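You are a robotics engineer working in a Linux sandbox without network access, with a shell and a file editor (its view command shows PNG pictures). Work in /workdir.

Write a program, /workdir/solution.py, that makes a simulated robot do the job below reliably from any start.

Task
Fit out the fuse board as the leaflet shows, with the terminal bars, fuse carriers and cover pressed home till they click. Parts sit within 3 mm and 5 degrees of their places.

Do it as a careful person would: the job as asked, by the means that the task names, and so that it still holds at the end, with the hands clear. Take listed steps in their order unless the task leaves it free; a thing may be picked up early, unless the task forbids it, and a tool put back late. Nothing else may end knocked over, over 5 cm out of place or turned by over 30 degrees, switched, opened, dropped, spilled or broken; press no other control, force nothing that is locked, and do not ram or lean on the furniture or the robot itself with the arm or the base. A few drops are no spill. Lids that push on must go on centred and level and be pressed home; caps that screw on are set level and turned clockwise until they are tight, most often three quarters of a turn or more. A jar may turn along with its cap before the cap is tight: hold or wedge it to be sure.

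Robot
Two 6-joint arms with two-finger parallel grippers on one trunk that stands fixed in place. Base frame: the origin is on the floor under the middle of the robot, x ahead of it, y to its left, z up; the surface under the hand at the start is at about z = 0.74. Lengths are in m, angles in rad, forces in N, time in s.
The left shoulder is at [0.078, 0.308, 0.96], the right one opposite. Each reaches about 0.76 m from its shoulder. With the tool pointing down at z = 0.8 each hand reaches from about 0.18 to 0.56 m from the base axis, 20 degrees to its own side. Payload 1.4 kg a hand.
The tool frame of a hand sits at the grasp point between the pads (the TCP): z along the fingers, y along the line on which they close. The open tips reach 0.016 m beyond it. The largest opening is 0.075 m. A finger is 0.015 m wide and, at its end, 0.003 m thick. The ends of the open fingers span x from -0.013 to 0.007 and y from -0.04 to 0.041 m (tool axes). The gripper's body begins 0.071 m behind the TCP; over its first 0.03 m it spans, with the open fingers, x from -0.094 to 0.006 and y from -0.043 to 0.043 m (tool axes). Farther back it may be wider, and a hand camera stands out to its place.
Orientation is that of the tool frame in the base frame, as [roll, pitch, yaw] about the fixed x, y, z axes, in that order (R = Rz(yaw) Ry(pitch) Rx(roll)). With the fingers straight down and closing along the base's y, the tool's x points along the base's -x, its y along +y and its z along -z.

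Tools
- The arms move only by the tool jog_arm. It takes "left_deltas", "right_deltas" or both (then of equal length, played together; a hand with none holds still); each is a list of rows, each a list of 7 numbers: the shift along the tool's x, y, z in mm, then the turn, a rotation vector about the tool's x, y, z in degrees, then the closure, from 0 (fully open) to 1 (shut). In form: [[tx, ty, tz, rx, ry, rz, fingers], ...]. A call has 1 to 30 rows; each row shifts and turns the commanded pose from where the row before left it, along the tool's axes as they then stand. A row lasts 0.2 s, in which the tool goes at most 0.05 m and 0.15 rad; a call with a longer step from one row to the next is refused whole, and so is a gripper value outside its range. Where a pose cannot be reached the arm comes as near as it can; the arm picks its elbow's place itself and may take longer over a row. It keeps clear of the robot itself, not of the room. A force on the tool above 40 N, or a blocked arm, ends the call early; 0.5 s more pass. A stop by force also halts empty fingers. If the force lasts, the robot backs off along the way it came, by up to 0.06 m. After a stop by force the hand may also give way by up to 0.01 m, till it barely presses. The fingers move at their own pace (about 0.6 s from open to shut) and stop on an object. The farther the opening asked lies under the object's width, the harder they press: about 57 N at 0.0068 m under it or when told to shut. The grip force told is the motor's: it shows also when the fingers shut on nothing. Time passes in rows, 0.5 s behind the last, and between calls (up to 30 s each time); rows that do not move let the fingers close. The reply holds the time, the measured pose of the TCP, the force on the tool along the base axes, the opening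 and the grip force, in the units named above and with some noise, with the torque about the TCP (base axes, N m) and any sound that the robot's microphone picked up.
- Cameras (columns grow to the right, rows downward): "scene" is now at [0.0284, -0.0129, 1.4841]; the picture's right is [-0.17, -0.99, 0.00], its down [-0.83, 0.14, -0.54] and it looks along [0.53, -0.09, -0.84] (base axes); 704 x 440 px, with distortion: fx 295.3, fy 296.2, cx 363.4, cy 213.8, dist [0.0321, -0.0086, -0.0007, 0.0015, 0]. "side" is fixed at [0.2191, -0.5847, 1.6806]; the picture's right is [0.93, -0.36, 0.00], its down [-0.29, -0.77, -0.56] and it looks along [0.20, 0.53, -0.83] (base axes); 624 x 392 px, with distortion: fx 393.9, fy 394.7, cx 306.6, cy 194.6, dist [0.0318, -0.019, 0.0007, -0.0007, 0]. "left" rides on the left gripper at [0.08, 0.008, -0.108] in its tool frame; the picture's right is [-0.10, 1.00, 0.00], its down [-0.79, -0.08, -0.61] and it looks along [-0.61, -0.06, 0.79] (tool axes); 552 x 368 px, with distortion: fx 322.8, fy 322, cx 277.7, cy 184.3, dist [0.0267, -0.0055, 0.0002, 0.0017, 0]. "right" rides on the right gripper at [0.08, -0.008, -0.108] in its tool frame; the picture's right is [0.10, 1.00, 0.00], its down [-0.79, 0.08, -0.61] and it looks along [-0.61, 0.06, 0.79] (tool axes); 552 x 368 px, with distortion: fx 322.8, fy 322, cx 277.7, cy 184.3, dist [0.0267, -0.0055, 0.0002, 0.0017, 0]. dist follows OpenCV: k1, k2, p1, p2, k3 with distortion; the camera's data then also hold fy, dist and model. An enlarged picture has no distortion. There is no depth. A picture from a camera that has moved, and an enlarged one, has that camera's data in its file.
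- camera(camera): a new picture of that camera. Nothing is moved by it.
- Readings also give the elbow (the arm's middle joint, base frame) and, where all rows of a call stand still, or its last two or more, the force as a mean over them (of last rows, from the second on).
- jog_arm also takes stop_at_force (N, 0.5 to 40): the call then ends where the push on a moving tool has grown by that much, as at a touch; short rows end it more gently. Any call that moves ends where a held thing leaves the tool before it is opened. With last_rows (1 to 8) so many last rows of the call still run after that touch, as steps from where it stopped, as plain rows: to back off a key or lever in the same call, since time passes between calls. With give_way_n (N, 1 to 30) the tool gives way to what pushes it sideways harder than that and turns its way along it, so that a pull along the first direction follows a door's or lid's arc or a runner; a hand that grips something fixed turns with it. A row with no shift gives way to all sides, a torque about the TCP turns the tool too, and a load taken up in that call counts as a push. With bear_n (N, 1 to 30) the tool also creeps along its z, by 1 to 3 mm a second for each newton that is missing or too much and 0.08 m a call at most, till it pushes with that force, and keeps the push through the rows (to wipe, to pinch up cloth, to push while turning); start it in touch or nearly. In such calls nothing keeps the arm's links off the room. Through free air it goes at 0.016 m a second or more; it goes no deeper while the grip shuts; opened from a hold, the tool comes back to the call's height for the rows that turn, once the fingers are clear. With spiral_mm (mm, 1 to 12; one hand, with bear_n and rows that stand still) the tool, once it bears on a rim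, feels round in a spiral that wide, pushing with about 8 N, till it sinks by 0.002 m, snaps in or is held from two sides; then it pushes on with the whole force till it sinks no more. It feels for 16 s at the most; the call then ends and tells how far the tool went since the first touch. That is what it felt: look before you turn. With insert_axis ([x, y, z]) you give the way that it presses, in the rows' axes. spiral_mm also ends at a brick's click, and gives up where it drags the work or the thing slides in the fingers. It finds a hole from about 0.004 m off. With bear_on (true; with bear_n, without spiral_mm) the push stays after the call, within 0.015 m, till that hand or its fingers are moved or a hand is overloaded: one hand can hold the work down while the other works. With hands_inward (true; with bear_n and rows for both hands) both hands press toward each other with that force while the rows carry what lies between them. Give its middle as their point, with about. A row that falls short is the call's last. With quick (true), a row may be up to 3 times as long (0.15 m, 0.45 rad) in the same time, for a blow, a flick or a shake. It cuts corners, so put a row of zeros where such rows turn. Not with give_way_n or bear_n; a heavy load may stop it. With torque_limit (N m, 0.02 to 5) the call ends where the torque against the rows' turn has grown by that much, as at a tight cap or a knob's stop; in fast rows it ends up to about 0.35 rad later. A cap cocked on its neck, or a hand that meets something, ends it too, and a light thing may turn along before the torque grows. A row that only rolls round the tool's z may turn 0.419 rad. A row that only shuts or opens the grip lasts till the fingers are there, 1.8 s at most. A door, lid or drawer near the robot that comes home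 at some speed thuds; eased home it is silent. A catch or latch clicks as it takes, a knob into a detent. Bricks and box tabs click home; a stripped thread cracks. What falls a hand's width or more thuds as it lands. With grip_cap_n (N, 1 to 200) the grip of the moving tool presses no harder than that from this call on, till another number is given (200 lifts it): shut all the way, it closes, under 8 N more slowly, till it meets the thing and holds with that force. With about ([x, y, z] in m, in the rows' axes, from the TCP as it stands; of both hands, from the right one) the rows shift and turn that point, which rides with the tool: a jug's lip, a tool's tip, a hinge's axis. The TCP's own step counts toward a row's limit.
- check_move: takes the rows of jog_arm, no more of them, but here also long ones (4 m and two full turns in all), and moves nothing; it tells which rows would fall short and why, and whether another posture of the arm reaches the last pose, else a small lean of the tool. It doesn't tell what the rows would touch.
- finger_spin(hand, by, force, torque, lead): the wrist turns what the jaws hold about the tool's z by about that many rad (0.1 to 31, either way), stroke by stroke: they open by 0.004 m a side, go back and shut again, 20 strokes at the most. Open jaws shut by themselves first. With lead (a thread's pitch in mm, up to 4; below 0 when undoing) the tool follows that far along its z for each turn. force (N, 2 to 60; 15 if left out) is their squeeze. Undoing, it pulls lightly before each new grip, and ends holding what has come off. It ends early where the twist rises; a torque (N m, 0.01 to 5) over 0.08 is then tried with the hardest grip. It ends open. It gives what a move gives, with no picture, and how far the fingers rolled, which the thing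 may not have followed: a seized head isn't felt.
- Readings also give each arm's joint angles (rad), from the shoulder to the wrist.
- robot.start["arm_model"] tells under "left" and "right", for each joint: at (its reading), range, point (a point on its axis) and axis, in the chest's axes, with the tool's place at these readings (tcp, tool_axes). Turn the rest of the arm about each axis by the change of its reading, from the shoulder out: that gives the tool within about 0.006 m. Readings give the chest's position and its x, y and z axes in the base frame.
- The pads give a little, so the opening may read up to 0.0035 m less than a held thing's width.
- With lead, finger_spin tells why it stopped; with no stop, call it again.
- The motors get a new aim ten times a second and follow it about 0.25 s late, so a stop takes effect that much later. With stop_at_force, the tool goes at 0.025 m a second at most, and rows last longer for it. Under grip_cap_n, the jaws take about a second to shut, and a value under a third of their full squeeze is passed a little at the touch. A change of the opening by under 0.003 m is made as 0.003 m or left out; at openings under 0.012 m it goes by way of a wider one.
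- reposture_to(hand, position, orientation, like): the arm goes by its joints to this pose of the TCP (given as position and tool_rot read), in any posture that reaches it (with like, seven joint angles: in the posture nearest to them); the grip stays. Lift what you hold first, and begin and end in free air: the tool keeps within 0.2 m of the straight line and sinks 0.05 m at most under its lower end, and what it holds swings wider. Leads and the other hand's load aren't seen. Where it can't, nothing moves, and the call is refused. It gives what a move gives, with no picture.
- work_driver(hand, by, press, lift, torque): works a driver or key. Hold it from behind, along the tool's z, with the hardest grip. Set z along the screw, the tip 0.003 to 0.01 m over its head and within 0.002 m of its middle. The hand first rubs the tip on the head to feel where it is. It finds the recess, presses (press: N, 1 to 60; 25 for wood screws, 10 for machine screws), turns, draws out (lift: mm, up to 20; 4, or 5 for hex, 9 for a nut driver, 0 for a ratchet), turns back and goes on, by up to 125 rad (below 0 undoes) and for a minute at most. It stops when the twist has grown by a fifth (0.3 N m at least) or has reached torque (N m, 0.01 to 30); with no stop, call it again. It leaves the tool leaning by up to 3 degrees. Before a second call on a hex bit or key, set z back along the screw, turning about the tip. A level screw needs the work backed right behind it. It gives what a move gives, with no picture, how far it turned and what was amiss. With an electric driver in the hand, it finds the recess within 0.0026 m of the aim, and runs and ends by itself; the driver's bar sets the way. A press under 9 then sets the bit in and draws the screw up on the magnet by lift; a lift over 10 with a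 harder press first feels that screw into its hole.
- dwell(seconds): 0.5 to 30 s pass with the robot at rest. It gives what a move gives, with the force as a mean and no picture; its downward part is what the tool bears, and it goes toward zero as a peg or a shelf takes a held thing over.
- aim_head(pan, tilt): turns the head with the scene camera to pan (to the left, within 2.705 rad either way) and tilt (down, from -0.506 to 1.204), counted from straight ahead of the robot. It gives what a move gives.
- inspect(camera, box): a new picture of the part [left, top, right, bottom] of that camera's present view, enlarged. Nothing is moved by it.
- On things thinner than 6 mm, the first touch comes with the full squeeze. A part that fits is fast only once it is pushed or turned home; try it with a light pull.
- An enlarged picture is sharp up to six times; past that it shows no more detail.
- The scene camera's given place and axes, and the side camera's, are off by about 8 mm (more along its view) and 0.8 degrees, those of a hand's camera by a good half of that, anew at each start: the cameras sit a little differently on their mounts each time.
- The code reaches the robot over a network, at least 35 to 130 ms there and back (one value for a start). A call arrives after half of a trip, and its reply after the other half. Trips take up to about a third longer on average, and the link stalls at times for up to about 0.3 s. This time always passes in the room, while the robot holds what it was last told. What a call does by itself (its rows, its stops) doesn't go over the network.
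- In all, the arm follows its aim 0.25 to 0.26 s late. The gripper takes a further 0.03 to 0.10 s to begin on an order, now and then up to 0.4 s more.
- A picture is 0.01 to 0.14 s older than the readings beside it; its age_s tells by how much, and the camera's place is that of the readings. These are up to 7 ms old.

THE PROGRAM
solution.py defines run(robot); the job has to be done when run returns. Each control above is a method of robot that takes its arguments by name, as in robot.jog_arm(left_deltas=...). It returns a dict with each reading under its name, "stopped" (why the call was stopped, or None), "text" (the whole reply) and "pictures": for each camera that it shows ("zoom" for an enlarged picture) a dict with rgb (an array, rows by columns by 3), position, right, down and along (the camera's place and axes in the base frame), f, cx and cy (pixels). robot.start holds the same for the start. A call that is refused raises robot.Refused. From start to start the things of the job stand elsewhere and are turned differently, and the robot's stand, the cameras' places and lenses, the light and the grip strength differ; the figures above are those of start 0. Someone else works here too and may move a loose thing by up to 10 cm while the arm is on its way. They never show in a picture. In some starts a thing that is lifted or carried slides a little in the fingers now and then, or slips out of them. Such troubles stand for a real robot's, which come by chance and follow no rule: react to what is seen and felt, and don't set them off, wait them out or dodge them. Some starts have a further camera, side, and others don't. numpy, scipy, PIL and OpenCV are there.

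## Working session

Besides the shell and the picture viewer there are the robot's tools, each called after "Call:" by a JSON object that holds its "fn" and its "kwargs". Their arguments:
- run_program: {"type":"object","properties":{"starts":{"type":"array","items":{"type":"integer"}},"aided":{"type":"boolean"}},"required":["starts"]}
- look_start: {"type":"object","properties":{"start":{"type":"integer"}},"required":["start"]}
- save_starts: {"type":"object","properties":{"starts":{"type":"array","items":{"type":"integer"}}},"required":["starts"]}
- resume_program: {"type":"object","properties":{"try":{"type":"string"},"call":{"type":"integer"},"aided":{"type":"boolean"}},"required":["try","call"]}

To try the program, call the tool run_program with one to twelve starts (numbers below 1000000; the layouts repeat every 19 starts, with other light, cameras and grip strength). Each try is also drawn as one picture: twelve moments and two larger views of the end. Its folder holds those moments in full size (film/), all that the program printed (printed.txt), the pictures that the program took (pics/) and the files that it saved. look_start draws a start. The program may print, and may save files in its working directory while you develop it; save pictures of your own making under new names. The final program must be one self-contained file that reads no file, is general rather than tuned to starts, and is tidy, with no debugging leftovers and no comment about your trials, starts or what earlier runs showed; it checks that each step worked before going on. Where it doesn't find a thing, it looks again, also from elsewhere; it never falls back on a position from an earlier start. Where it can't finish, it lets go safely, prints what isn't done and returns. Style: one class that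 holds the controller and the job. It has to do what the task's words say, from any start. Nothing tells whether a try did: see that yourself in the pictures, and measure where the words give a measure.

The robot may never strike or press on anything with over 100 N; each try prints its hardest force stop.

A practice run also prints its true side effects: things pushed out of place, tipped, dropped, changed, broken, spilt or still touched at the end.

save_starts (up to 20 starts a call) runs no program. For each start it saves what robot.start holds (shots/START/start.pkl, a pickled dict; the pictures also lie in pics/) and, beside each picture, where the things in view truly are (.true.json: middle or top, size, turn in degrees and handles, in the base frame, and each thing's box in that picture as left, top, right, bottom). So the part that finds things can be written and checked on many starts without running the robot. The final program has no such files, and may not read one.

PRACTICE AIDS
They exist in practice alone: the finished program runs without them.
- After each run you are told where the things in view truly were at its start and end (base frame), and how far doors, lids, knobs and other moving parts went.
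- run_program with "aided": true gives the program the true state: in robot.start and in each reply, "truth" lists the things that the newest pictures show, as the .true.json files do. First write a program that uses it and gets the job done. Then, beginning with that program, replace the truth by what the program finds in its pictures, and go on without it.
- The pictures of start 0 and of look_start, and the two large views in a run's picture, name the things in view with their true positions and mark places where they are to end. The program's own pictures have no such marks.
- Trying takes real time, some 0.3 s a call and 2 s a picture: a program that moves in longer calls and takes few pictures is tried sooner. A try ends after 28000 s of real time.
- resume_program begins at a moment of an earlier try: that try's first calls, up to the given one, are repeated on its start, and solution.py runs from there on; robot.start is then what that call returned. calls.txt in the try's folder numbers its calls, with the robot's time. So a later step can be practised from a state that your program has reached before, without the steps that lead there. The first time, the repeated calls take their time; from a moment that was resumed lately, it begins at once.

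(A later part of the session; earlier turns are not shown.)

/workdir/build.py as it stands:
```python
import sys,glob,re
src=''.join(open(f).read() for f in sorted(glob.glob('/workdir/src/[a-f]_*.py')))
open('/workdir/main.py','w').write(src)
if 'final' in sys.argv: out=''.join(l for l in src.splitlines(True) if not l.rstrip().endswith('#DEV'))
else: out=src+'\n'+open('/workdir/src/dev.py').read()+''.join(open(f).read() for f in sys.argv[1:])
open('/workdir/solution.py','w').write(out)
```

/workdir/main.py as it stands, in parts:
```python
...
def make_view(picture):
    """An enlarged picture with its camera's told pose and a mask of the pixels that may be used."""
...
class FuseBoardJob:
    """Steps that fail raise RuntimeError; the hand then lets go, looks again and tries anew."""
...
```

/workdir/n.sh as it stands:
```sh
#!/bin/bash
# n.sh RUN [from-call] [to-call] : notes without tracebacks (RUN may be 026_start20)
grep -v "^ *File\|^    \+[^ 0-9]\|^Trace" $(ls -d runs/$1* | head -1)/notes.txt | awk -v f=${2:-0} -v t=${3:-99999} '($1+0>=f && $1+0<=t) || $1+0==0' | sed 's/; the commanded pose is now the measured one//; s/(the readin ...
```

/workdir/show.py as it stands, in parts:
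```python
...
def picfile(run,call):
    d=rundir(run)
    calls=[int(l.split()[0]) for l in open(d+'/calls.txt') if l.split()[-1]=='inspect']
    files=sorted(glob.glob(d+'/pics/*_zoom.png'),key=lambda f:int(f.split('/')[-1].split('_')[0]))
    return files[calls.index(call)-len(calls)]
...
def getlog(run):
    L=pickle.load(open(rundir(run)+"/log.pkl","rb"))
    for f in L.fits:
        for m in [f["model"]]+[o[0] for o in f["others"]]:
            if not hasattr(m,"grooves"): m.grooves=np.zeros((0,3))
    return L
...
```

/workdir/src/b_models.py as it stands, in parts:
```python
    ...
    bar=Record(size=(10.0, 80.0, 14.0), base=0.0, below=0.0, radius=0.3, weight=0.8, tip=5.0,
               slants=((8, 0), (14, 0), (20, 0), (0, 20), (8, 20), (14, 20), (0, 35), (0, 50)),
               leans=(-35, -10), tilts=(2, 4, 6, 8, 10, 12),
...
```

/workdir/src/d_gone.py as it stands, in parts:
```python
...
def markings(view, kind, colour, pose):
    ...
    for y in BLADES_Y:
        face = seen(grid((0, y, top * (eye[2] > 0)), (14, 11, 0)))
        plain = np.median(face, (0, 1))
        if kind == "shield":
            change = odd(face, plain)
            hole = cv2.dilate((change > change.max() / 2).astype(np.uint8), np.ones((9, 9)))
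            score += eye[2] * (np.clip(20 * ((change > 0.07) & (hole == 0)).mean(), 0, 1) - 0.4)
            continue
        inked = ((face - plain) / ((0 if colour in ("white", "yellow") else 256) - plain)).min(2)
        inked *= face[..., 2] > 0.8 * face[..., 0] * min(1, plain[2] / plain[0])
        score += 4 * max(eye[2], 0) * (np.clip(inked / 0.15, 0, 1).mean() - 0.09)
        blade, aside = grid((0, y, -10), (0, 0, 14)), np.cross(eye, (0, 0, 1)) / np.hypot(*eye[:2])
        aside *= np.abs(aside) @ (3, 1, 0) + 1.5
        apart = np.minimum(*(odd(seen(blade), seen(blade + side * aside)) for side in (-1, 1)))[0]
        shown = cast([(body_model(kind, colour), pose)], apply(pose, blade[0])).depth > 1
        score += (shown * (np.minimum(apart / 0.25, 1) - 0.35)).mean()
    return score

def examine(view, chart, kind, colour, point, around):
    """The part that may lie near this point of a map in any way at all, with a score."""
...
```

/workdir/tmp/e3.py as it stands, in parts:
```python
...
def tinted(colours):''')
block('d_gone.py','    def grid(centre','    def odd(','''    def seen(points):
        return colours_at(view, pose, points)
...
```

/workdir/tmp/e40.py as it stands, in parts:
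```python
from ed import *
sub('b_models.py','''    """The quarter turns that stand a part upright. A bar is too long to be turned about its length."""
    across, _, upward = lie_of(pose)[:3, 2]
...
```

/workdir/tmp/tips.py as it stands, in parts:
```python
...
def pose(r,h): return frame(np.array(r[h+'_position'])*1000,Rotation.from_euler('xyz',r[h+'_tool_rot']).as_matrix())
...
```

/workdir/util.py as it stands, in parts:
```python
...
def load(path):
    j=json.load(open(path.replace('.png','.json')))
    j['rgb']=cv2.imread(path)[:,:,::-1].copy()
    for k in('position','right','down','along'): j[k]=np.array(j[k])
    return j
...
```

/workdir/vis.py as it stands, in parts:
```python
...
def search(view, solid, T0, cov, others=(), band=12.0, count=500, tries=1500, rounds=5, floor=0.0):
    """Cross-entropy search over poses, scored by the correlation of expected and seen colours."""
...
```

View /workdir/tmp/a.png

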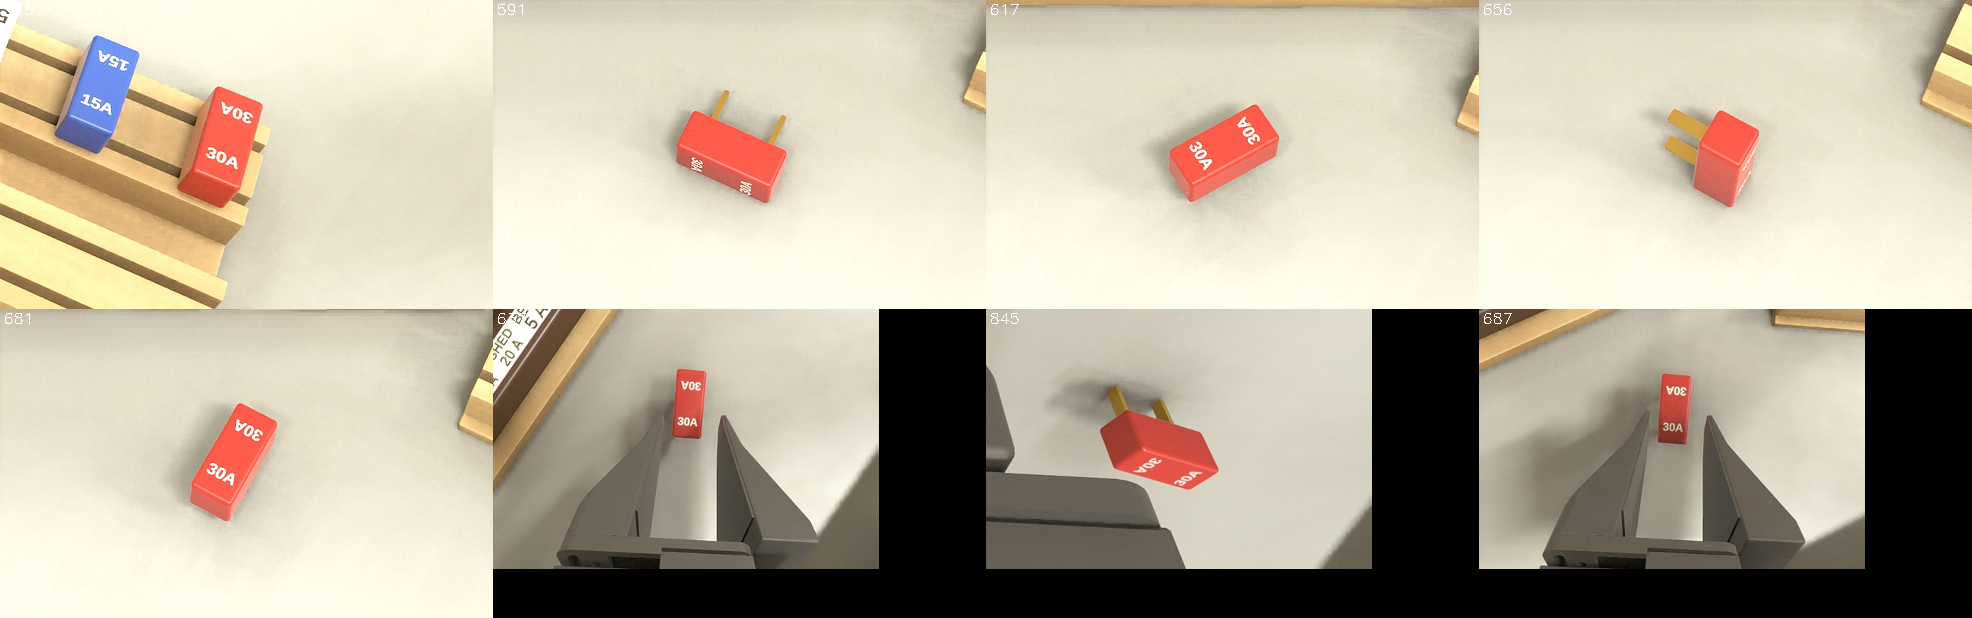

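```bash
cd /workdir/tmp; export OMP_NUM_THREADS=1 OPENBLAS_NUM_THREADS=1; cat > t_m.py <<'E'
from bench import *
im=load(picfile('051_start110',681))['rgb'].astype(int)
print(im.shape)
r=im[150:300,280:400].reshape(-1,3)
red=r[(r[:,1]<110)&(r[:,0]>200)]; print('red',np.median(red,0),np.percentile(red[:,0],[10,90]))
sub=im[218:245,296:330].reshape(-1,3); print('print',np.median(sub[sub[:,1]>190],0), np.percentile(sub[sub[:,1]>190][:,0],[10,90]))
E
python3 t_m.py; ls *.py | tr '\n' ' '; grep -l "examine\|markings" *.py
```

```text
(442, 704, 3)
red [254.  61.  46.] [218. 255.]
print [255. 251. 244.] [255. 255.]
aims.py barfit.py barstat.py bench.py bl.py blk.py bundle0.py bundle1.py bundle2.py c13.py c14.py c15.py cal1.py cal2.py cal3.py cal4.py cal5.py calls.py carstat.py e1.py e2.py e3.py e30.py e31.py e32.py e33.py e34.py e35.py e36.py e37.py e38.py e39.py e4.py e40.py ed.py eps.py exam.py eye.py fallen.py final_v1.py fr.py geo.py heldstat.py j.py jerr.py lay.py lay2.py leaf.py maps.py mark.py meas.py mk_states.py mk_surveys.py moved.py plans.py reach.py rect.py reg.py s1.py s_drop.py s_like.py s_prep.py s_shots.py s_views.py shots.py slid.py sol_048.py st.py st2.py surv.py surv2.py t.py t2.py t3.py t_bar.py t_board.py t_c.py t_d.py t_ex.py t_ex2.py t_find.py t_find1.py t_h.py t_light.py t_look.py t_m.py t_patch.py t_rank.py t_seeds.py t_w.py tips.py tr.py trace.py tri.py v1.py e3.py
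e39.py
exam.py
mark.py
sol_048.py
t_c.py
t_ex.py
t_ex2.py
```

```bash
cd /workdir/tmp; cat t_ex2.py; echo; cat mark.py | head -40; cat ed.py
```

```text
import sys,time; sys.path.insert(0,'/workdir'); sys.path.insert(0,'/workdir/tmp')
import main; main.note=lambda *a: NOTES.append(a); NOTES=[]
from exam import get, shots
from shots import *
S=shots(); which=sys.argv[1]; out={}
for n,o in enumerate(S):
    if which not in o: continue
    v,cam,c=get(o,which,None); t=main.examine(v,cam,o['kind'],o['colour'],c,[])
    m=max(float(x.split()[1]) for x in NOTES[-1][6:]); out.setdefault(o['kind'],[]).append((m,round(float(NOTES[-1][4]),2),o['truth']['tilt'],o['colour'][0]))
for k in out: print(k,sorted(out[k]))

from exam import *
def grid(centre, size, count=7):
    return np.array(list(product(*(np.linspace(-side / 2, side / 2, count if side else 1) for side in size)))) + centre
def marks_for(kind):
    top=top_of(kind)
    if kind=='bar': return [((0,0,1),(0,y,top+1),(4,4,0)) for y in SCREWS_Y]+[((s,0,0),(5*s,y,P.hole),(0,3,3)) for y in SCREWS_Y for s in (-1,1)]
    if kind=='shield': return [((0,0,s),(0,y,z),(P.sx,P.sy,0)) for y in BLADES_Y for s,z in ((1,top-P.sunk),(-1,0))]
    return [((0,0,1),(0,y,top),(12,5,0)) for y in (-13,13)]
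P.mode=2;P.ink=.15;P.nb=.8;P.lw=2;P.lt=.15;P.hole=6; P.sx=6; P.sy=2.6; P.sunk=2; P.sat=dict(bar=.3,shield=.6,carrier=.3); P.t=.25; P.bs=.25; P.bt=.35
def odd(c,plain,sat): return np.minimum(np.linalg.norm(c-plain,axis=-1)/np.linalg.norm(plain,axis=-1)/sat,1)
def markings2(view, kind, colour, pose):
    def seen(points): return sample(view.rgb, project(view, apply(pose, points))[None])[0] + 1
    size=np.array(KINDS[kind].size); middle=middle_of(kind)[:3,3]; eye=inverse(pose)[:3,3]-middle; eye/=np.linalg.norm(eye); a=b=0
    for normal,centre,extent in marks_for(kind):
        facing=eye@normal
        if facing>0.1:
            plain=np.median(seen(grid(middle+size/2*normal,(size-3)*(1-np.abs(normal)),11)),0)
            c=seen(grid(centre,extent))
            e=odd(c,plain,P.sat[kind])
            if kind=='carrier':
                ink=0 if colour in ('white','yellow') else 255
                e=np.clip(((c-plain)/(ink-plain+.01)).min(1)/P.ink,0,1) if P.mode==0 else e*(c[:,2]>P.nb*c[:,0]*min(1,plain[2]/plain[0])) if P.mode==1 else np.clip(((c-plain)/(ink-plain+.01)).min(1)/P.ink,0,1)*(c[:,2]>P.nb*c[:,0]*min(1,plain[2]/plain[0]))
                a+=P.lw*facing*(e-P.lt).mean()
            else: a+=facing*(e-P.t).mean()
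    if kind=='carrier':
        pts=np.concatenate([grid((0,y,-10),(0,0,14),15) for y in BLADES_Y]); body=solid([block(0,0,0,size+1,colour)])
        vis=cast([(body,pose)],apply(pose,pts)).depth>1
        u=np.cross(eye,(0,0,1)); u/=np.linalg.norm(u); u*=np.abs(u)@(3,1,0)+1.5
        c=seen(pts); side=np.minimum(*(odd(c,seen(pts+s*u),P.bs) for s in (-1,1)))
        b=2*((side-P.bt)*vis).mean()
    return a,b
def funnel(view,pose):
    def seen(points): return sample(view.rgb, project(view, apply(pose, points))[None])[0] + 1
    eye=inverse(pose)[:3,3]; eye/=np.linalg.norm(eye); out=[]
    if eye[2]<0: return funnel(view,pose@frame((0,0,14))@spin(y=180))
    for y in BLADES_Y:
        g=grid((0,y,14),(14,11,0),45); c=seen(g); plain=np.median(c,0); d=np.linalg.norm(c-plain,axis=1)/np.linalg.norm(plain); w=np.maximum(d-.6*d.max(),0)
        m=w@g/w.sum()-(0,y,14); out.append((m[:2]@eye[:2]/np.linalg.norm(eye[:2]), (d>.08).mean()*154,(d>.5*d.max()).mean()*154,d.max()))
    return np.mean(out,0).round(2),eye[2].round(2)
def run(which,show=True):
def sub(f,a,b):
    f='/workdir/src/'+f; s=open(f).read(); assert s.count(a)==1,(f,a,s.count(a)); open(f,'w').write(s.replace(a,b))
def block(f,a,b,new):
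    f='/workdir/src/'+f; s=open(f).read(); i=s.index(a); j=s.index(b,i+1); open(f,'w').write(s[:i]+new+s[j:])
```

```bash
cd /workdir/tmp; export OMP_NUM_THREADS=1 OPENBLAS_NUM_THREADS=1; sed -n 1,60p exam.py; cat shots.py | head -50; cat t_ex.py
```

```text
import sys,time; sys.path.insert(0,'/workdir'); sys.path.insert(0,'/workdir/tmp')
from shots import *
QUARTER_TURNS = [frame(axes=axes.round()) for axes in Rotation.create_group("O").as_matrix()]

def middle_of(kind):
    return frame((0, 0, KINDS[kind].base + KINDS[kind].size[2] / 2))

def marked_model(kind, colour):
    shape = KINDS[kind]; top = top_of(kind)
    blocks = [block(0, 0, shape.base, shape.size, colour, shape.radius)]
    if kind == "bar":
        blocks += [block(0, y, top, (5.3, 5.3, 1), "steel", weight=0) for y in SCREWS_Y]
        blocks += [block(0, y, 3.5, (10.1, 4.5, 4.5), "frame", weight=0) for y in SCREWS_Y]
    if kind == "shield":
        blocks += [block(0, y, -0.05, (7, 3, 1), "frame", weight=0) for y in BLADES_Y]
        blocks += [block(0, y, top, (10, 6.5, 0.05), "frame", weight=0) for y in BLADES_Y]
    if kind == "carrier":
        blocks += [block(0, y, -shape.below, (6, 2, shape.below), "brass") for y in BLADES_Y]
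        blocks += [block(0, y, top, (13, 6, 0.05), "frame", weight=0) for y in (-13, 13)]
    return solid(blocks)

def likeness(colours, colour):
    """From 0 to 1: how near colours are to this one, in whatever shade."""
    def angle(other):
        return np.arccos(np.minimum(colours @ (other / np.linalg.norm(other)) / (np.linalg.norm(colours, axis=-1) + 1), 1))
    colour, grounds = np.array(colour, float), np.array([RGB["table"], RGB["wood"]], float)
    return np.float32(np.clip(1 + (np.minimum(*map(angle, grounds)) - 0.5 * angle(colour)) / 0.07, 0, 1)
                      * np.clip((0.55 - angle(colour)) / 0.15, 0, 1))

def wire_scores(view, image, half, axes, middles, gap):
    """For many poses of a box (camera frame): how well its edges show in an image of colours and their likeness."""
    a, b, c, i, j = EDGES.T
    unit = np.eye(3) * half
    ends = [(2 * i - 1)[:, None] * unit[b] + (2 * j - 1)[:, None] * unit[c] + end * (unit[a] - 1.5 * np.eye(3)[a]) for end in (-1, 1)]
    first, last = (np.float32(project(view, end @ axes.transpose(0, 2, 1) + middles[:, None])) for end in ends)
    eye = -np.einsum("nij,ni->nj", axes, middles)
    widths = np.array([(eye[:, n] * (2 * sign - 1) - half[n]) * 2 * half[across] / middles[:, 2:] for n, sign, across in ((b, i, c), (c, j, b))])
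    facing = (widths > 0).sum(0)
    length = np.linalg.norm(last - first, axis=2) + 1e-3
    normal = (last - first)[..., ::-1] * np.float32((-1, 1)) / length[..., None]
    normal *= np.float32(np.sign((normal * (first - project(view, middles)[:, None])).sum(2)) * gap * view.f / middles[:, 2:])[..., None]
    line = first[:, :, None] + (last - first)[:, :, None] * np.float32(np.linspace(0.05, 0.95, 6))[:, None]
    inner, outer = (sample(image, (line + side * normal[:, :, None]).reshape(len(axes), -1, 2)).reshape(-1, 12, 6, 4) for side in (-1, 1))
    change = np.abs(inner - outer)[..., :3].sum(3) / (inner + outer + 20)[..., :3].sum(3)
    change /= change + P.c0
    rim = (inner[..., 3] * (1 - P.k * outer[..., 3]) * change).mean(2) - P.toll
    crease = (inner[..., 3] * outer[..., 3] * change).mean(2) - P.toll2
    return (length * np.choose(facing, (0, rim, P.w * crease * np.clip(widths.min(0) / 4 - 0.25, 0, 1)))).sum(1) * middles[:, 2] / view.f / (4 * half.sum())
P=Record(c0=0.04,k=0.5,toll=0.15,toll2=0.15,w=0.5)

def find_box(view, camera, size, radius, point):
    rng, half, eye = np.random.default_rng(0), np.array(size) / 2 - 0.3 * radius, inverse(camera)
    disc = project(view, apply(eye, point + rng.normal(0, 3, (1, 200, 3))))
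    image = np.dstack([view.rgb, likeness(view.rgb, np.median(sample(view.rgb, disc)[0], 0)) * view.free]); view.like=image[...,3]
    count = 1600
    flat = np.arange(count) % 4 == 0
    axes = Rotation.random(count, 0).as_matrix()
    axes[flat] = Rotation.from_euler("z", rng.uniform(0, 7, (count // 4, 1))).as_matrix() @ np.array(QUARTER_TURNS)[rng.integers(0, 24, count // 4), :3, :3]
    middles = np.tile(point, (count, 1))
    for gap in np.geomspace(4, 1, 22):
import sys,pickle,glob; sys.path.insert(0,'/workdir')
from show import *
def shots(runs=('038','040','041')):
    out=[]
    for run in runs:
        d=rundir(run); L=getlog(run)
        files=sorted(glob.glob(d+'/pics/*_zoom.png'),key=lambda f:int(f.split('/')[-1].split('_')[0]))
        S=pickle.load(open(d+'/shots.pkl','rb'))
        calls=sorted([o['head'][0] for o in S]+[o['hand'][0] for o in S if 'hand' in o]); assert len(calls)==len(files),(len(calls),len(files))
        for o in S:
            o['run']=run; o['headfile']=files[calls.index(o['head'][0])]; o['handfile']='hand' in o and files[calls.index(o['hand'][0])]
            w=o['truth']['name'].split(); o['kind'],o['colour']=w[2],w[0]; o['centre']=np.array(o['truth']['centre'])*1000
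            out.append(o)
    return out
def view_of(f):
    p=load(f); v=make_view(p); v.raw=p['rgb']; return v
if __name__=='__main__':
    S=shots(); ims=[]
    for n,o in enumerate(S):
        t=o['truth']
        if t['tilt']>3 or o['centre'][2] not in (747,767):
            v=view_of(o['headfile']); c=project(v,apply(inverse(o['head'][1]),o['centre'])); r=int(v.f*42/800)
            im=cv2.resize(cv2.getRectSubPix(v.raw,(2*r,2*r),tuple(map(float,c))),(200,200),interpolation=cv2.INTER_AREA)[...,::-1].copy()
            cv2.putText(im,f"{n} t{t['tilt']} y{t['yaw']:.0f} z{o['centre'][2]:.0f}",(2,12),0,.45,(0,0,0)); ims.append(im)
    print(v.f,v.size,len(S))
    cv2.imwrite('/workdir/tmp/a.png',tile(ims,6))
import sys,time; sys.path.insert(0,'/workdir'); sys.path.insert(0,'/workdir/tmp')
import main; main.note=lambda *a: NOTES.append(a); NOTES=[]
from exam import get, shots
from shots import *
S=shots(); which=sys.argv[1]; bad=[]; sc=[]; t0=time.time()
for n in (map(int,sys.argv[2:]) if len(sys.argv)>2 else range(len(S))):
    o=S[n]
    if which not in o: continue
    v,cam,c=get(o,which,None); t=main.examine(v,cam,o['kind'],o['colour'],c,[])
    tilt=np.degrees(np.arccos(np.clip(t.pose[2,2],-1,1))); ok=abs(tilt-o['truth']['tilt'])<8
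    m=sorted((float(x.split()[1]) for x in NOTES[-1][6:]),reverse=True); sc.append(t.score)
    if not ok or m[0]-m[1]<.4 or len(sys.argv)>2: print(n,o['kind'][0],o['colour'],o['truth']['tilt'],f'{t.score:.2f}',t.flat,*NOTES[-1][6:],'' if ok else 'XXX')
print(np.sort(sc).round(2),time.time()-t0)
```

```bash
cd /workdir/tmp; export OMP_NUM_THREADS=1 OPENBLAS_NUM_THREADS=1; cat > e41.py <<'E'
from ed import *
sub('d_gone.py','''        inked = ((face - plain) / ((0 if colour in ("white", "yellow") else 256) - plain)).min(2)
''','''        ink, unclipped = (0, plain) if colour in ("white", "yellow") else (256, np.minimum(plain, 190))
        inked = ((face - unclipped) / (ink - unclipped)).min(2)
''')
E
python3 e41.py; cd ..; python3 build.py; cd tmp
sed -i 's/main.examine(v,cam,/main.examine(v,Record(camera=cam,balance=np.float32(1)),/' t_ex.py
cat > t_m.py <<'E'
from bench import *
main.note=lambda *a: NOTES.append(a); NOTES=[]
L=getlog('051_start110'); job=FuseBoardJob.__new__(FuseBoardJob); vars(job).update(pickle.loads(L.states[566]))
chart=Record(camera=job.head,balance=np.float32([.93,.99,1.08]))
for n,p in ((565,(406.8,-381.7,760)),(591,(353.9,-57.1,760)),(617,(365.6,-58.1,760)),(656,(356.2,-71.3,760)),(681,(363.3,-61.2,760)),(734,(362.9,-62.4,760))):
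    t=examine(make_view(load(picfile('051_start110',n))),chart,'carrier','red',np.array(p),job.rack); print(n,*NOTES[-1][4:],round(t.score,2),t.pose[:3,3])
E
python3 t_m.py & (timeout 500 python3 t_ex.py head); wait
```

```text
565 0.6257486269846384 True | 2.20 t0 | -0.47 t180 | -0.16 t90 | -0.46 t90 1.19 [ 402.71 -375.59  765.5 ]
591 0.6804316902029282 True | -0.66 t178 | -0.58 t2 | -0.57 t88 | 1.98 t92 1.28 [365.55 -63.08 750.  ]
617 0.7001676730399631 True | -0.68 t91 | -0.56 t89 | 2.32 t1 | 0.27 t179 1.4 [361.54 -57.48 758.  ]
656 0.4787613528692274 True | -0.62 t90 | 1.57 t90 | -0.54 t90 | -0.55 t90 0.95 [356.18 -66.89 763.  ]
681 0.6525392465310986 True | -0.62 t90 | -0.62 t90 | 2.34 t0 | -0.16 t180 1.35 [358.73 -60.91 758.  ]
734 0.6512662878740312 True | -0.12 t180 | 2.35 t0 | -0.63 t90 | -0.61 t90 1.36 [358.44 -61.94 758.  ]
11 c blue 0 1.14 True | -0.72 t91 | 0.88 t89 | 0.16 t179 | 1.19 t1 
35 s blue 90 0.61 True | 0.07 t90 | -0.07 t90 
38 s white 0 0.43 True | -0.14 t179 | 0.12 t1 
[0.43 0.46 0.6  0.61 0.61 0.62 0.64 0.65 0.66 0.74 0.74 0.76 0.79 0.86
 0.87 0.87 0.89 0.9  0.91 0.93 0.93 0.95 0.95 0.95 0.95 0.96 0.97 0.97
 0.98 0.99 1.01 1.01 1.02 1.02 1.02 1.02 1.05 1.07 1.08 1.09 1.1  1.12
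 1.12 1.14 1.17 1.17 1.3  1.37] 50.14263582229614
```

```bash
cd /workdir; cat > tmp/t_g.py <<'E'
import glob,re,collections
S=collections.defaultdict(list)
for f in sorted(glob.glob('runs/0[3-9]*/notes.txt')):
    L=open(f).read().split('\n'); run=f.split('/')[1]
    for i,l in enumerate(L):
        m=re.search(r'== move \[(\S+) (\S+) (\S+)\] \[0.0 0.0 1.0\] (\w+) \((-?\d+), (-?\d+), (-?\d+)\) (\S+)',l)
        d=re.search(r'== drag',l)
        if not (m and float(m[8])<70 and m[6] not in('180',) or d): continue
        out='ok'
        for k in L[i+1:]:
            if 'MISHAP' in k: out=k.split('MISHAP')[1][:34]; break
            if '==' in k or 'checkpoint' in k: break
        S[(abs(int(m[6])),abs(int(m[7]))) if m else ('drag',)].append((out,run,m[5] if m else ''))
for k in sorted(S,key=str): print(k,len(S[k]),'ok',sum(o[0]=='ok' for o in S[k]),[o for o in S[k] if o[0]!='ok'], [o[1:] for o in S[k] if o[0]=='ok'] if k[-1] in (35,50) else '')
E
python3 tmp/t_g.py; ./n.sh 051_start18 108 140;  ./n.sh 048_start109 110 140; ./n.sh 051_start123 105 135
```

```text
('drag',) 7 ok 7 [] 
(0, 0) 7 ok 5 [(' the right arm was stopped: stoppe', '048_start110', '0'), (' the brass bar is not where it was', '048_start110', '10')] 
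(0, 20) 4 ok 4 [] 
(0, 50) 7 ok 1 [(' the fingers missed the brass bar', '048_start111', '48'), (' the fingers do not get down besid', '048_start113', '48'), (' the fingers do not get down besid', '048_start113', '48'), (' the fingers missed the brass bar', '048_start123', '48'), (' the fingers missed the brass bar', '051_start123', '48'), (' the fingers do not get down besid', '051_start18', '48')] [('048_start114', '44')]
(14, 0) 7 ok 6 [(' the fingers missed the brass bar', '048_start109', '40')] 
(14, 20) 6 ok 6 [] 
(20, 0) 13 ok 13 [] 
(8, 0) 6 ok 4 [(' the brass bar is not where it was', '048_start110', '0'), (' the brass bar is not where it was', '048_start110', '0')] 
(8, 20) 1 ok 1 [] 
 110   247 checkpoint
 110   247 == move [714.0 -329.5 740.0] [0.0 0.0 1.0] right (48, 0, 50) 64.00 161.81 to [360.0 -120.0 740.0] [0.0 0.0 1.0] [0.7 -0.3 -0.7] [0.0 0.7 -0.7]
 117   268 loose 0.76 0.95 [-8.0 -2.2 0.0 -0.3 -0.4 -0.0]
 118   271   settle [-0.9 1.6 -3.2]
 119   271 loose 0.79 0.86 [-0.8 0.4 0.3 0.3 -0.1 1.8]
 120   276   settle [5.7 4.7 17.5]
 121   278   settle [6.0 5.1 18.5]
 122   280   settle [5.9 5.1 19.7]
 123   282   settle [5.6 4.6 19.8]
 123   282 MISHAP the fingers do not get down beside the brass bar
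 130   293 stock 17 [('bar', 'brass')]
 131   293 examined bar brass [702.6 -322.9 760.0] 0.72 True | 0.67 t178 | 1.48 t2 | -1.00 t89 | -0.56 t91
 131   293   fallen 1.16 True [713.7 -328.9 747.0] [0.0 0.0 1.0] 15.06
 131   293 survey 18
 132   310 checkpoint
 132   310 == move [713.7 -328.9 740.0] [0.0 0.0 1.0] right (48, 14, 20) 30.00 164.88 to [360.0 -120.0 740.0] [0.0 0.0 1.0] [0.6 -0.5 -0.6] [0.0 0.7 -0.7]
 136   322 loose 0.73 0.91 [-7.4 -1.2 1.2 -0.2 -0.3 -1.9]
 137   325   settle [1.1 0.9 3.5]
 138   325 loose 0.76 0.84 [-0.1 1.1 -0.2 -0.1 -0.2 -0.0]
 139   330   settle [0.9 0.6 3.3]
 140   331   settle [-0.2 0.2 0.1]
 113   257 checkpoint
 113   257 == move [662.9 -401.6 740.0] [0.0 0.0 1.0] right (40, 14, 0) 26.00 111.69 to [405.0 -120.0 740.0] [0.0 0.0 1.0] [0.3 -0.6 -0.7] [0.0 0.6 -0.8]
 120   277 loose 0.75 0.78 [-7.7 -0.5 -0.6 -0.3 0.4 0.4]
 121   281   settle [-2.5 0.4 -5.0]
 122   283   settle [-1.8 0.9 -3.4]
 123   284   settle [1.6 0.3 1.9]
 124   284 loose 0.69 0.66 [0.2 -0.9 -1.5 0.2 0.0 -0.0]
 125   289   settle [2.2 0.3 5.6]
 126   291   settle [1.0 0.3 2.0]
 127   292 gripped [1.0 0.3 2.0] 0.00
 128   293 MISHAP the fingers missed the brass bar
 134   302 stock 17 [('bar', 'brass')]
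 135   302 examined bar brass [685.5 -465.8 760.0] 0.70 True | 0.62 t178 | 1.36 t2 | -0.71 t90 | -0.46 t90
 135   302   fallen 0.70 True [696.0 -473.6 747.0] [0.0 0.0 1.0] 12.60
 135   302 survey 18
 136   317 checkpoint
 136   317 == move [696.0 -473.6 740.0] [0.0 0.0 1.0] right (48, 20, 0) 28.00 111.12 to [405.0 -120.0 740.0] [0.0 0.0 1.0] [0.4 -0.7 -0.6] [0.0 0.7 -0.7]
 140   329 loose 0.69 0.79 [-8.7 0.6 0.1 -0.2 0.3 -0.7]
 105   230 checkpoint
 105   230 == move [700.2 -341.4 740.0] [0.0 0.0 1.0] right (48, 0, -50) 64.00 129.63 to [360.0 -120.0 740.0] [0.0 0.0 1.0] [0.7 0.2 -0.7] [0.5 -0.5 -0.7]
 112   251 loose 0.76 0.91 [3.3 3.0 -0.7 0.9 0.8 0.4]
 113   254   settle [0.3 -0.3 -0.0]
 114   254 loose 0.78 0.84 [-0.6 1.1 0.1 0.1 0.0 0.8]
 115   259   settle [1.4 2.4 4.2]
 116   261   settle [0.1 0.4 1.4]
 117   262 gripped [0.1 0.4 1.4] 0.00
 118   264 MISHAP the fingers missed the brass bar
 125   274 stock 17 [('bar', 'brass')]
 126   274 examined bar brass [694.5 -330.7 760.0] 0.71 True | 1.55 t2 | 0.75 t177 | -0.50 t90 | -1.00 t90
 127   274 examined bar brass [434.2 -395.6 760.0] 0.43 True | -0.96 t91 | -0.61 t89 | -0.99 t0 | -0.41 t180
 128   274 examined bar brass [444.4 -353.6 760.0] 0.47 True | -0.97 t92 | -0.63 t88 | -0.95 t0 | -0.42 t180
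 129   274 examined bar brass [455.5 -307.5 760.0] 0.42 True | -1.05 t91 | -0.63 t89 | -0.96 t0 | -0.43 t180
 129   274   fallen 1.17 True [706.1 -336.8 747.0] [0.0 0.0 1.0] -60.49
 129   274   fallen 0.20 True [432.7 -399.4 758.5] [0.0 0.0 -1.0] 166.88
 129   274   fallen 0.24 True [440.7 -363.0 760.0] [0.0 0.0 -1.0] 167.19
 129   274   fallen 0.19 True [452.8 -310.7 760.0] [0.0 0.0 -1.0] 167.08
 129   274 survey 18
 130   294 checkpoint
 130   294 == move [706.1 -336.8 740.0] [0.0 0.0 1.0] right (48, -8, 0) 24.00 109.83 to [360.0 -120.0 740.0] [0.0 0.0 1.0] [0.7 0.3 -0.7] [0.5 -0.5 -0.7]
 133   306 loose 0.80 1.00 [0.3 -2.7 -0.9 -0.6 0.3 0.3]
 134   310   settle [0.4 -0.2 2.5]
 135   310 loose 0.73 0.84 [0.9 0.9 -0.4 -0.2 -0.0 -0.3]
```

```bash
cd /workdir/tmp; cat pp.sh plans.py; cat > e42.py <<'E'
from ed import *
sub('b_models.py',', (14, 20), (0, 35), (0, 50)),',', (14, 20)),')
E
python3 e42.py; cd ..; python3 build.py
```

```text
cd /workdir; export OMP_NUM_THREADS=1 OPENBLAS_NUM_THREADS=1
python3 tmp/plans.py 0 1 2 3 4 5 6 7 8 $@ > tmp/p1.txt & python3 tmp/plans.py 9 10 11 12 13 14 15 16 17 18 $@ > tmp/p2.txt; wait; cat tmp/p1.txt tmp/p2.txt
import sys; sys.path.insert(0,'/workdir')
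import main; from main import *
import pickle,time
main.note=lambda *a:None
np.set_printoptions(precision=0,suppress=True,linewidth=200)
lay=pickle.load(open('/workdir/tmp/lay2.pkl','rb'))
def setup(s):
    job=FuseBoardJob.__new__(FuseBoardJob); vars(job).update(pickle.loads(lay[s])); job.seats=seats(); job.pressed=None; job.mirages=[]
    for a in job.arms: a.failures=[]; a.goal=None
    job.loose=[make_thing(t.kind,t.colour,t.pose,t.ground) for t in job.loose]
    if s==18: job.loose.append(make_thing('carrier','red',frame((533,-384,764))@spin(z=93),'wood'))
    job.doubted=set(); job.rack=[(solid(rack_blocks()),t.pose) for t in job.loose if t.ground=='wood']
    return job
def desc(p):
    t=getattr(p,'take',p); g=t.grip; return f'{p.arm.name[0]} {getattr(p,"lean",0)} r{np.degrees(np.arcsin(abs(g[2,1]))):.0f} s{getattr(t,"skew",0)} room{joints_for(p.arm,p.thing.pose@g)[1]:.0f} c{p.cost:.0f}'
if __name__=='__main__':
  kinds=[a for a in sys.argv[1:] if not a.isdigit()] or list(KINDS)
  for s in [int(a) for a in sys.argv[1:] if a.isdigit()]:
    job=setup(s); o=[]
    def put_down(arm): p=job.last; o.append(f'[relay {p.thing.pose[:2,3]} {desc(p)} to {p.spot[:2,3]} {heading(p.spot):.0f}]'); p.thing.pose=p.spot; job.loose.append(p.thing)
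    def drag(p): o.append(f'[DRAG {p.thing.pose[:2,3]} {desc(p)} by {p.shift[:2]}]'); p.thing.pose=frame(p.shift)@p.thing.pose
    def pick(p): job.loose=[t for t in job.loose if t is not p.thing]; job.working=p.arm; job.last=p; p.arm.held=Record(pose=np.eye(4)); return True
    def insert(seat,p): seat.filled=True; o.append(f'{p.arm.name[0]}{p.lean}/{p.cost:.0f}'+(f' r{p.take.roll} s{p.take.skew} t{np.degrees(np.arcsin(p.turned[2,0])):.0f}' if seat.kind=='bar' else ''))
    job.put_down,job.drag,job.pick,job.insert,job.survey=put_down,drag,pick,insert,lambda:None
    t=time.time()
    for seat in job.seats:
        if seat.kind not in kinds:
            seat.filled=True; job.loose.remove([t for t in job.loose if (t.kind,t.colour)==(seat.kind,seat.colour)][0]) if 0 else None
            job.loose=[t for t in job.loose if t.kind!=seat.kind]; continue
        try: job.fill(seat)
        except RuntimeError as e: o.append(f'FAIL {e};')
    print(s,*o,f't={time.time()-t:.0f}',flush=True)
```

```bash
cd /workdir; bash tmp/pp.sh bar
```

```text
0 [relay [ 642. -402.] r -10 r14 s0 room20 c97 to [ 360. -120.] -45] l-15/46 r0 s0 t8 [relay [ 677. -191.] r 48 r14 s-20 room19 c132 to [ 360. -120.] 45] r-30/44 r0 s0 t-8 t=8
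1 [relay [ 634. -231.] r -10 r14 s0 room22 c81 to [360. -60.] -45] l-25/33 r0 s0 t2 [DRAG [ 774. -260.] r 0 r58 s0 room9 c700 by [-120.    1.]] [relay [ 654. -258.] r 0 r20 s0 room16 c115 to [ 405. -120.] 0] r-30/47 r0 s0 t-8 t=9
2 [relay [ 595. -272.] r 0 r8 s0 room18 c86 to [360. -60.] -45] l-20/47 r0 s0 t8 [relay [ 646. -367.] r 0 r20 s0 room18 c131 to [ 360. -120.] 0] r-30/63 r0 s0 t-10 t=9
3 [relay [ 609. -401.] r 25 r0 s0 room22 c95 to [360. -60.] -45] l-25/62 r0 s0 t12 [relay [ 614. -252.] r 0 r8 s0 room24 c78 to [ 405. -120.] 0] r-30/36 r0 s0 t-6 t=9
4 [relay [ 682. -205.] r 25 r20 s0 room22 c115 to [405. -60.] -45] l-25/56 r0 s0 t10 [relay [ 701. -386.] r 44 r14 s-20 room22 c132 to [ 405. -120.] 45] r-30/46 r0 s0 t-8 t=9
5 [relay [ 609. -296.] r 25 r0 s0 room25 c61 to [ 360. -120.] -45] l-25/32 r0 s0 t2 [relay [ 695. -209.] r -15 r20 s0 room17 c121 to [ 405. -120.] 0] r-30/47 r0 s0 t-8 t=9
6 [relay [ 706. -378.] r 48 r20 s0 room20 c125 to [360. -60.] -45] l-30/48 r0 s0 t6 [relay [ 668. -157.] r 48 r14 s-20 room9 c160 to [ 405. -120.] 0] r-25/51 r0 s0 t-10 t=8
7 [relay [ 686. -211.] r 30 r20 s0 room14 c118 to [360. -60.] -45] l-25/39 r0 s0 t4 [DRAG [ 749. -360.] r 0 r50 s0 room27 c664 by [-89.  14.]] [relay [ 660. -346.] r 0 r20 s0 room24 c98 to [ 405. -120.] 0] r-30/35 r0 s0 t-4 t=9
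8 [relay [ 663. -260.] r 0 r20 s0 room22 c109 to [360. -60.] -45] l-25/55 r0 s0 t10 [DRAG [ 752. -274.] r 0 r46 s0 room18 c679 by [-75.   7.]] [relay [ 677. -267.] r 0 r20 s0 room12 c120 to [ 405. -120.] 0] r-30/42 r0 s0 t-6 t=8
9 [relay [ 648. -162.] r 40 r8 s0 room19 c100 to [360. -60.] -45] l-25/49 r0 s0 t8 [relay [ 716. -341.] r 48 r14 s-20 room10 c153 to [ 360. -120.] 0] r-25/42 r0 s0 t-8 t=8
10 [relay [ 650. -311.] r 0 r14 s0 room16 c101 to [360. -60.] -45] l-25/49 r0 s0 t8 [relay [ 679. -169.] r 48 r0 s-20 room22 c118 to [ 360. -120.] 45] r-30/52 r0 s0 t-4 t=8
11 [relay [ 551. -277.] r 10 r0 s0 room28 c71 to [ 360. -120.] -45] l-25/51 r0 s0 t8 [relay [ 645. -399.] r 40 r0 s0 room22 c101 to [ 360. -120.] 45] r-30/52 r0 s0 t-10 t=9
12 [relay [ 568. -286.] r 0 r0 s0 room26 c71 to [360. -60.] -45] l-20/49 r0 s0 t8 r-30/60 r0 s0 t-8 t=5
13 [relay [ 588. -249.] r 0 r8 s0 room23 c75 to [360. -60.] -45] l-20/41 r0 s0 t6 r-25/54 r0 s0 t-8 t=5
14 [relay [ 651. -232.] r 0 r20 s0 room22 c109 to [360. -60.] -45] l-20/56 r0 s0 t10 [relay [ 649. -392.] r 35 r14 s0 room20 c110 to [ 405. -120.] 0] r-30/42 r0 s0 t-6 t=10
15 [relay [ 565. -288.] r 0 r0 s0 room25 c79 to [360. -60.] -45] l-15/57 r0 s0 t12 [relay [ 674. -399.] r 48 r0 s20 room26 c115 to [360. -60.] 45] r-25/46 r0 s0 t-8 t=8
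16 [DRAG [ 722. -251.] r 0 r50 s0 room14 c673 by [-64. -40.]] [relay [ 658. -291.] r 30 r14 s0 room24 c90 to [360. -60.] -45] l-30/35 r0 s0 t2 [DRAG [ 756. -354.] r 0 r58 s0 room13 c687 by [-87.  23.]] [relay [ 669. -331.] r 30 r20 s0 room16 c128 to [ 405. -120.] 0] r-30/50 r0 s0 t-8 t=13
17 [relay [ 665. -257.] r -15 r20 s0 room17 c106 to [ 360. -120.] -45] l-15/42 r0 s0 t6 [relay [ 707. -358.] r 48 r14 s20 room19 c146 to [ 360. -120.] 45] r-30/56 r0 s0 t-10 t=8
18 [relay [ 682. -173.] r 44 r20 s0 room24 c115 to [360. -60.] -45] l-25/45 r0 s0 t6 [DRAG [ 704. -346.] r 0 r38 s0 room22 c640 by [-73. -17.]] [relay [ 631. -363.] r -10 r14 s0 room23 c114 to [ 405. -120.] 0] r-25/55 r0 s0 t-10 t=10
```

```bash
cd /workdir; ./n.sh 051_start123 725 800 | grep -v "settle"; echo; ./n.sh 048_start113 780 850 | grep -v settle
```

```text
 726  1463 loose 0.84 0.90 [-0.5 0.2 0.0 -0.0 0.0 -0.2]
 728  1468 gripped [0.0 -0.3 1.9] 59.00
 735  1482 held 0.85 0.95 [-0.2 -0.3 -0.9 0.2 -0.3 -0.0]
 735  1482 held 0.86 0.99 [0.2 -0.2 -2.2 -1.6 0.1 0.5]
 735  1482 board 0.43 0.00 [0.4 0.0 0.7 -0.2 0.0 0.0] [1.7 1.7 1.6 0.4 0.4 0.4]
 740  1491 held 0.85 0.95 [-0.2 -0.3 -0.9 0.2 -0.3 -0.0]
 740  1491 held 0.87 0.99 [0.2 -0.3 -2.2 -1.7 0.1 0.5]
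 740  1491 board 0.53 0.00 [-1.0 -0.6 -0.6 0.1 -0.2 0.6] [1.7 1.7 1.6 0.4 0.4 0.4]
 742  1494 held 0.87 0.95 [-0.2 -0.3 -0.9 0.2 -0.3 -0.0]
 742  1494 held 0.87 0.99 [0.2 -0.4 -2.2 -1.8 0.0 0.4]
 742  1494 board 0.44 0.00 [-1.2 1.5 0.8 -0.1 -0.1 0.0] [1.7 1.7 1.6 0.4 0.4 0.4]
 744  1496 held 0.87 0.95 [-0.2 -0.3 -0.9 0.2 -0.3 -0.0]
 744  1496 held 0.88 0.99 [0.2 -0.0 -2.3 -1.5 0.0 0.5]
 744  1496 board 0.25 0.00 [-1.0 1.4 1.0 -0.3 -0.1 0.0] [1.7 1.7 1.6 0.4 0.4 0.4]
 746  1506 bear 4 [0.0 0.0] [7.5 -3.9 3.7] [0.9 1.0 4.1] [-0.1 0.1 0.1] False
 747  1507 bear 9 [0.0 0.0] [0.3 0.7 9.5] [-0.6 -0.2 4.4] [-0.0 0.2 0.2] False
 748  1509 bear 14 [0.0 0.0] [3.2 -2.2 14.1] [-1.5 0.0 5.5] [0.1 0.6 0.2] False
 749  1510 bear 19 [0.0 0.0] [-4.0 2.7 17.7] [-3.0 -0.5 6.0] [-0.0 1.0 0.4] False
 750  1513 eased [-0.3 -0.4 1.9]
 753  1518 checkpoint
 753  1518 == push cover left False 75 [-11.8 -43.9 -28.4] 19.06
 756  1522 board 0.55 0.52 [0.2 -0.1 0.5 -0.0 -0.0 -0.0] [0.4 0.4 0.4 0.3 0.3 0.2]
 756  1522 seated 0.83 0.96 [0.4 0.1 0.7 -0.9 0.2 0.5]
 759  1529 down [0.8 0.1 2.5]
 760  1531 bear 4 [0.0 0.0] [-5.6 5.8 4.6] [0.2 -0.1 2.6] [0.1 -0.1 0.0] False
 761  1533 bear 10 [0.0 0.0] [3.1 -3.4 10.7] [0.7 1.8 4.0] [-0.1 -0.2 0.0] False
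 762  1534 bear 14 [0.0 0.0] [1.1 -1.4 14.7] [0.8 1.6 4.7] [-0.1 -0.6 0.2] False
 763  1536 bear 18 [0.0 0.0] [-1.5 2.2 17.7] [2.8 3.2 5.0] [-0.5 -1.2 0.3] False
 766  1542 MISHAP the cover does not click
 773  1552 stock 0 []
 773  1552 survey 0
 774  1554 checkpoint
 774  1554 == push cover left False 75 [-9.2 -34.2 -29.1] 18.94
 778  1563 board 0.27 0.33 [0.8 -0.4 0.6 -0.1 -0.0 0.2] [0.5 0.5 0.6 0.2 0.3 0.2]
 778  1563 seated 0.84 0.96 [-0.2 0.1 1.4 -0.9 -0.4 -0.4]
 780  1569 down [0.7 0.1 3.1]
 781  1570 bear 4 [0.0 0.0] [-1.5 2.5 3.4] [-0.5 0.1 3.1] [0.1 -0.1 -0.0] False
 782  1572 bear 10 [0.0 0.0] [0.3 -1.4 9.8] [-1.2 0.0 4.3] [-0.0 0.0 0.2] False
 783  1574 bear 14 [0.0 0.0] [-2.1 2.0 13.4] [-1.3 0.2 5.0] [-0.1 0.1 0.3] False
 784  1576 bear 18 [0.0 0.0] [-5.4 3.5 17.8] [-2.3 0.9 5.3] [-0.5 0.2 0.7] False
 785  1577 TEXT heard: snap
 785  1577 bear 21 [0.0 0.0] [-1.9 0.7 21.5] [-3.4 1.3 4.7] [-0.7 0.3 0.6] True
 791  1592 cpu 178.74 MB 346.20

 782  1570 held 0.86 0.99 [0.1 0.6 -1.2 -0.4 0.2 -0.0]
 782  1570 held 0.90 0.99 [0.1 0.1 -1.3 -1.1 0.2 0.0]
 782  1570 board 0.21 0.00 [-1.2 0.5 0.2 -0.0 -0.1 -0.2] [1.7 1.6 1.6 0.4 0.4 0.4]
 784  1573 held 0.86 0.97 [0.1 0.6 -1.2 -0.4 0.2 -0.0]
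 784  1573 held 0.89 0.97 [0.1 0.1 -1.3 -1.1 0.2 0.0]
 784  1573 board 0.15 0.00 [0.0 -0.2 -0.4 0.2 0.0 -0.1] [1.7 1.6 1.6 0.4 0.4 0.4]
 787  1578 held 0.86 0.96 [0.1 0.6 -1.2 -0.4 0.2 0.0]
 787  1578 held 0.89 0.96 [0.1 0.2 -1.2 -1.0 0.2 0.0]
 787  1578 board 0.16 0.00 [-0.3 -0.0 -0.1 0.0 0.1 -0.0] [1.7 1.6 1.6 0.4 0.4 0.4]
 789  1587 bear 4 [0.0 0.0] [0.8 -0.4 1.7] [1.6 -0.1 2.1] [-0.3 0.3 -0.0] False
 790  1589 bear 9 [0.0 0.0] [-0.3 -0.1 7.3] [1.2 0.4 2.7] [-0.3 0.3 -0.0] False
 791  1590 bear 14 [0.0 0.0] [-1.6 0.6 12.2] [-0.2 0.5 3.6] [-0.4 0.5 0.2] False
 792  1592 bear 19 [0.0 0.0] [-1.6 1.2 16.5] [-1.1 2.1 4.4] [-0.6 0.8 0.3] False
 793  1595 eased [1.8 -0.9 1.5]
 796  1599 checkpoint
 796  1599 == push cover left False 75 [-11.8 -43.9 -28.4] 19.10
 799  1602 board 0.73 0.56 [1.9 -0.9 -1.3 -0.1 0.1 0.1] [0.3 0.3 0.3 0.2 0.3 0.1]
 799  1602 seated 0.73 0.96 [0.8 0.0 1.1 -0.2 0.5 0.6]
 802  1610 down [1.0 0.4 2.6]
 803  1612 bear 4 [0.0 0.0] [-0.2 0.9 4.0] [0.3 0.5 3.0] [0.0 -0.3 0.2] False
 804  1614 bear 10 [0.0 0.0] [-4.2 4.8 9.7] [0.6 1.4 3.3] [-0.5 -0.7 0.2] False
 805  1615 bear 14 [0.0 0.0] [0.3 -1.1 13.7] [1.6 3.2 4.3] [-0.7 -1.0 0.3] False
 806  1617 bear 18 [0.0 0.0] [-0.1 -1.4 18.2] [1.3 4.4 4.6] [-1.0 -1.3 0.3] False
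 810  1624 MISHAP the cover does not click
 817  1634 stock 0 []
 817  1634 survey 0
 818  1636 checkpoint
 818  1636 == push cover left False 75 [-9.2 -34.2 -29.1] 18.97
 822  1646 board 0.70 0.55 [-0.5 0.1 -0.6 0.0 -0.1 0.0] [0.3 0.3 0.3 0.2 0.2 0.1]
 822  1646 seated 0.72 0.95 [0.9 -0.4 1.5 -0.1 0.3 -0.0]
 824  1651 down [1.1 0.2 3.1]
 825  1653 bear 4 [0.0 0.0] [2.8 -2.2 3.4] [0.8 0.6 3.8] [-0.1 -0.4 0.2] False
 826  1655 bear 10 [0.0 0.0] [-0.7 1.5 9.7] [0.6 1.5 4.5] [-0.2 -0.5 0.3] False
 827  1656 bear 14 [0.0 0.0] [-0.5 -0.4 14.8] [0.2 1.2 5.2] [-0.4 -0.5 0.5] False
 828  1658 bear 18 [0.0 0.0] [1.8 -1.9 18.8] [0.1 2.2 6.1] [-0.7 -0.6 0.6] False
 829  1659 TEXT heard: snap
 829  1659 bear 21 [0.0 0.0] [0.1 -0.6 22.0] [-2.1 3.6 4.1] [-1.0 -0.4 0.9] True
 835  1674 cpu 190.66 MB 343.92
```

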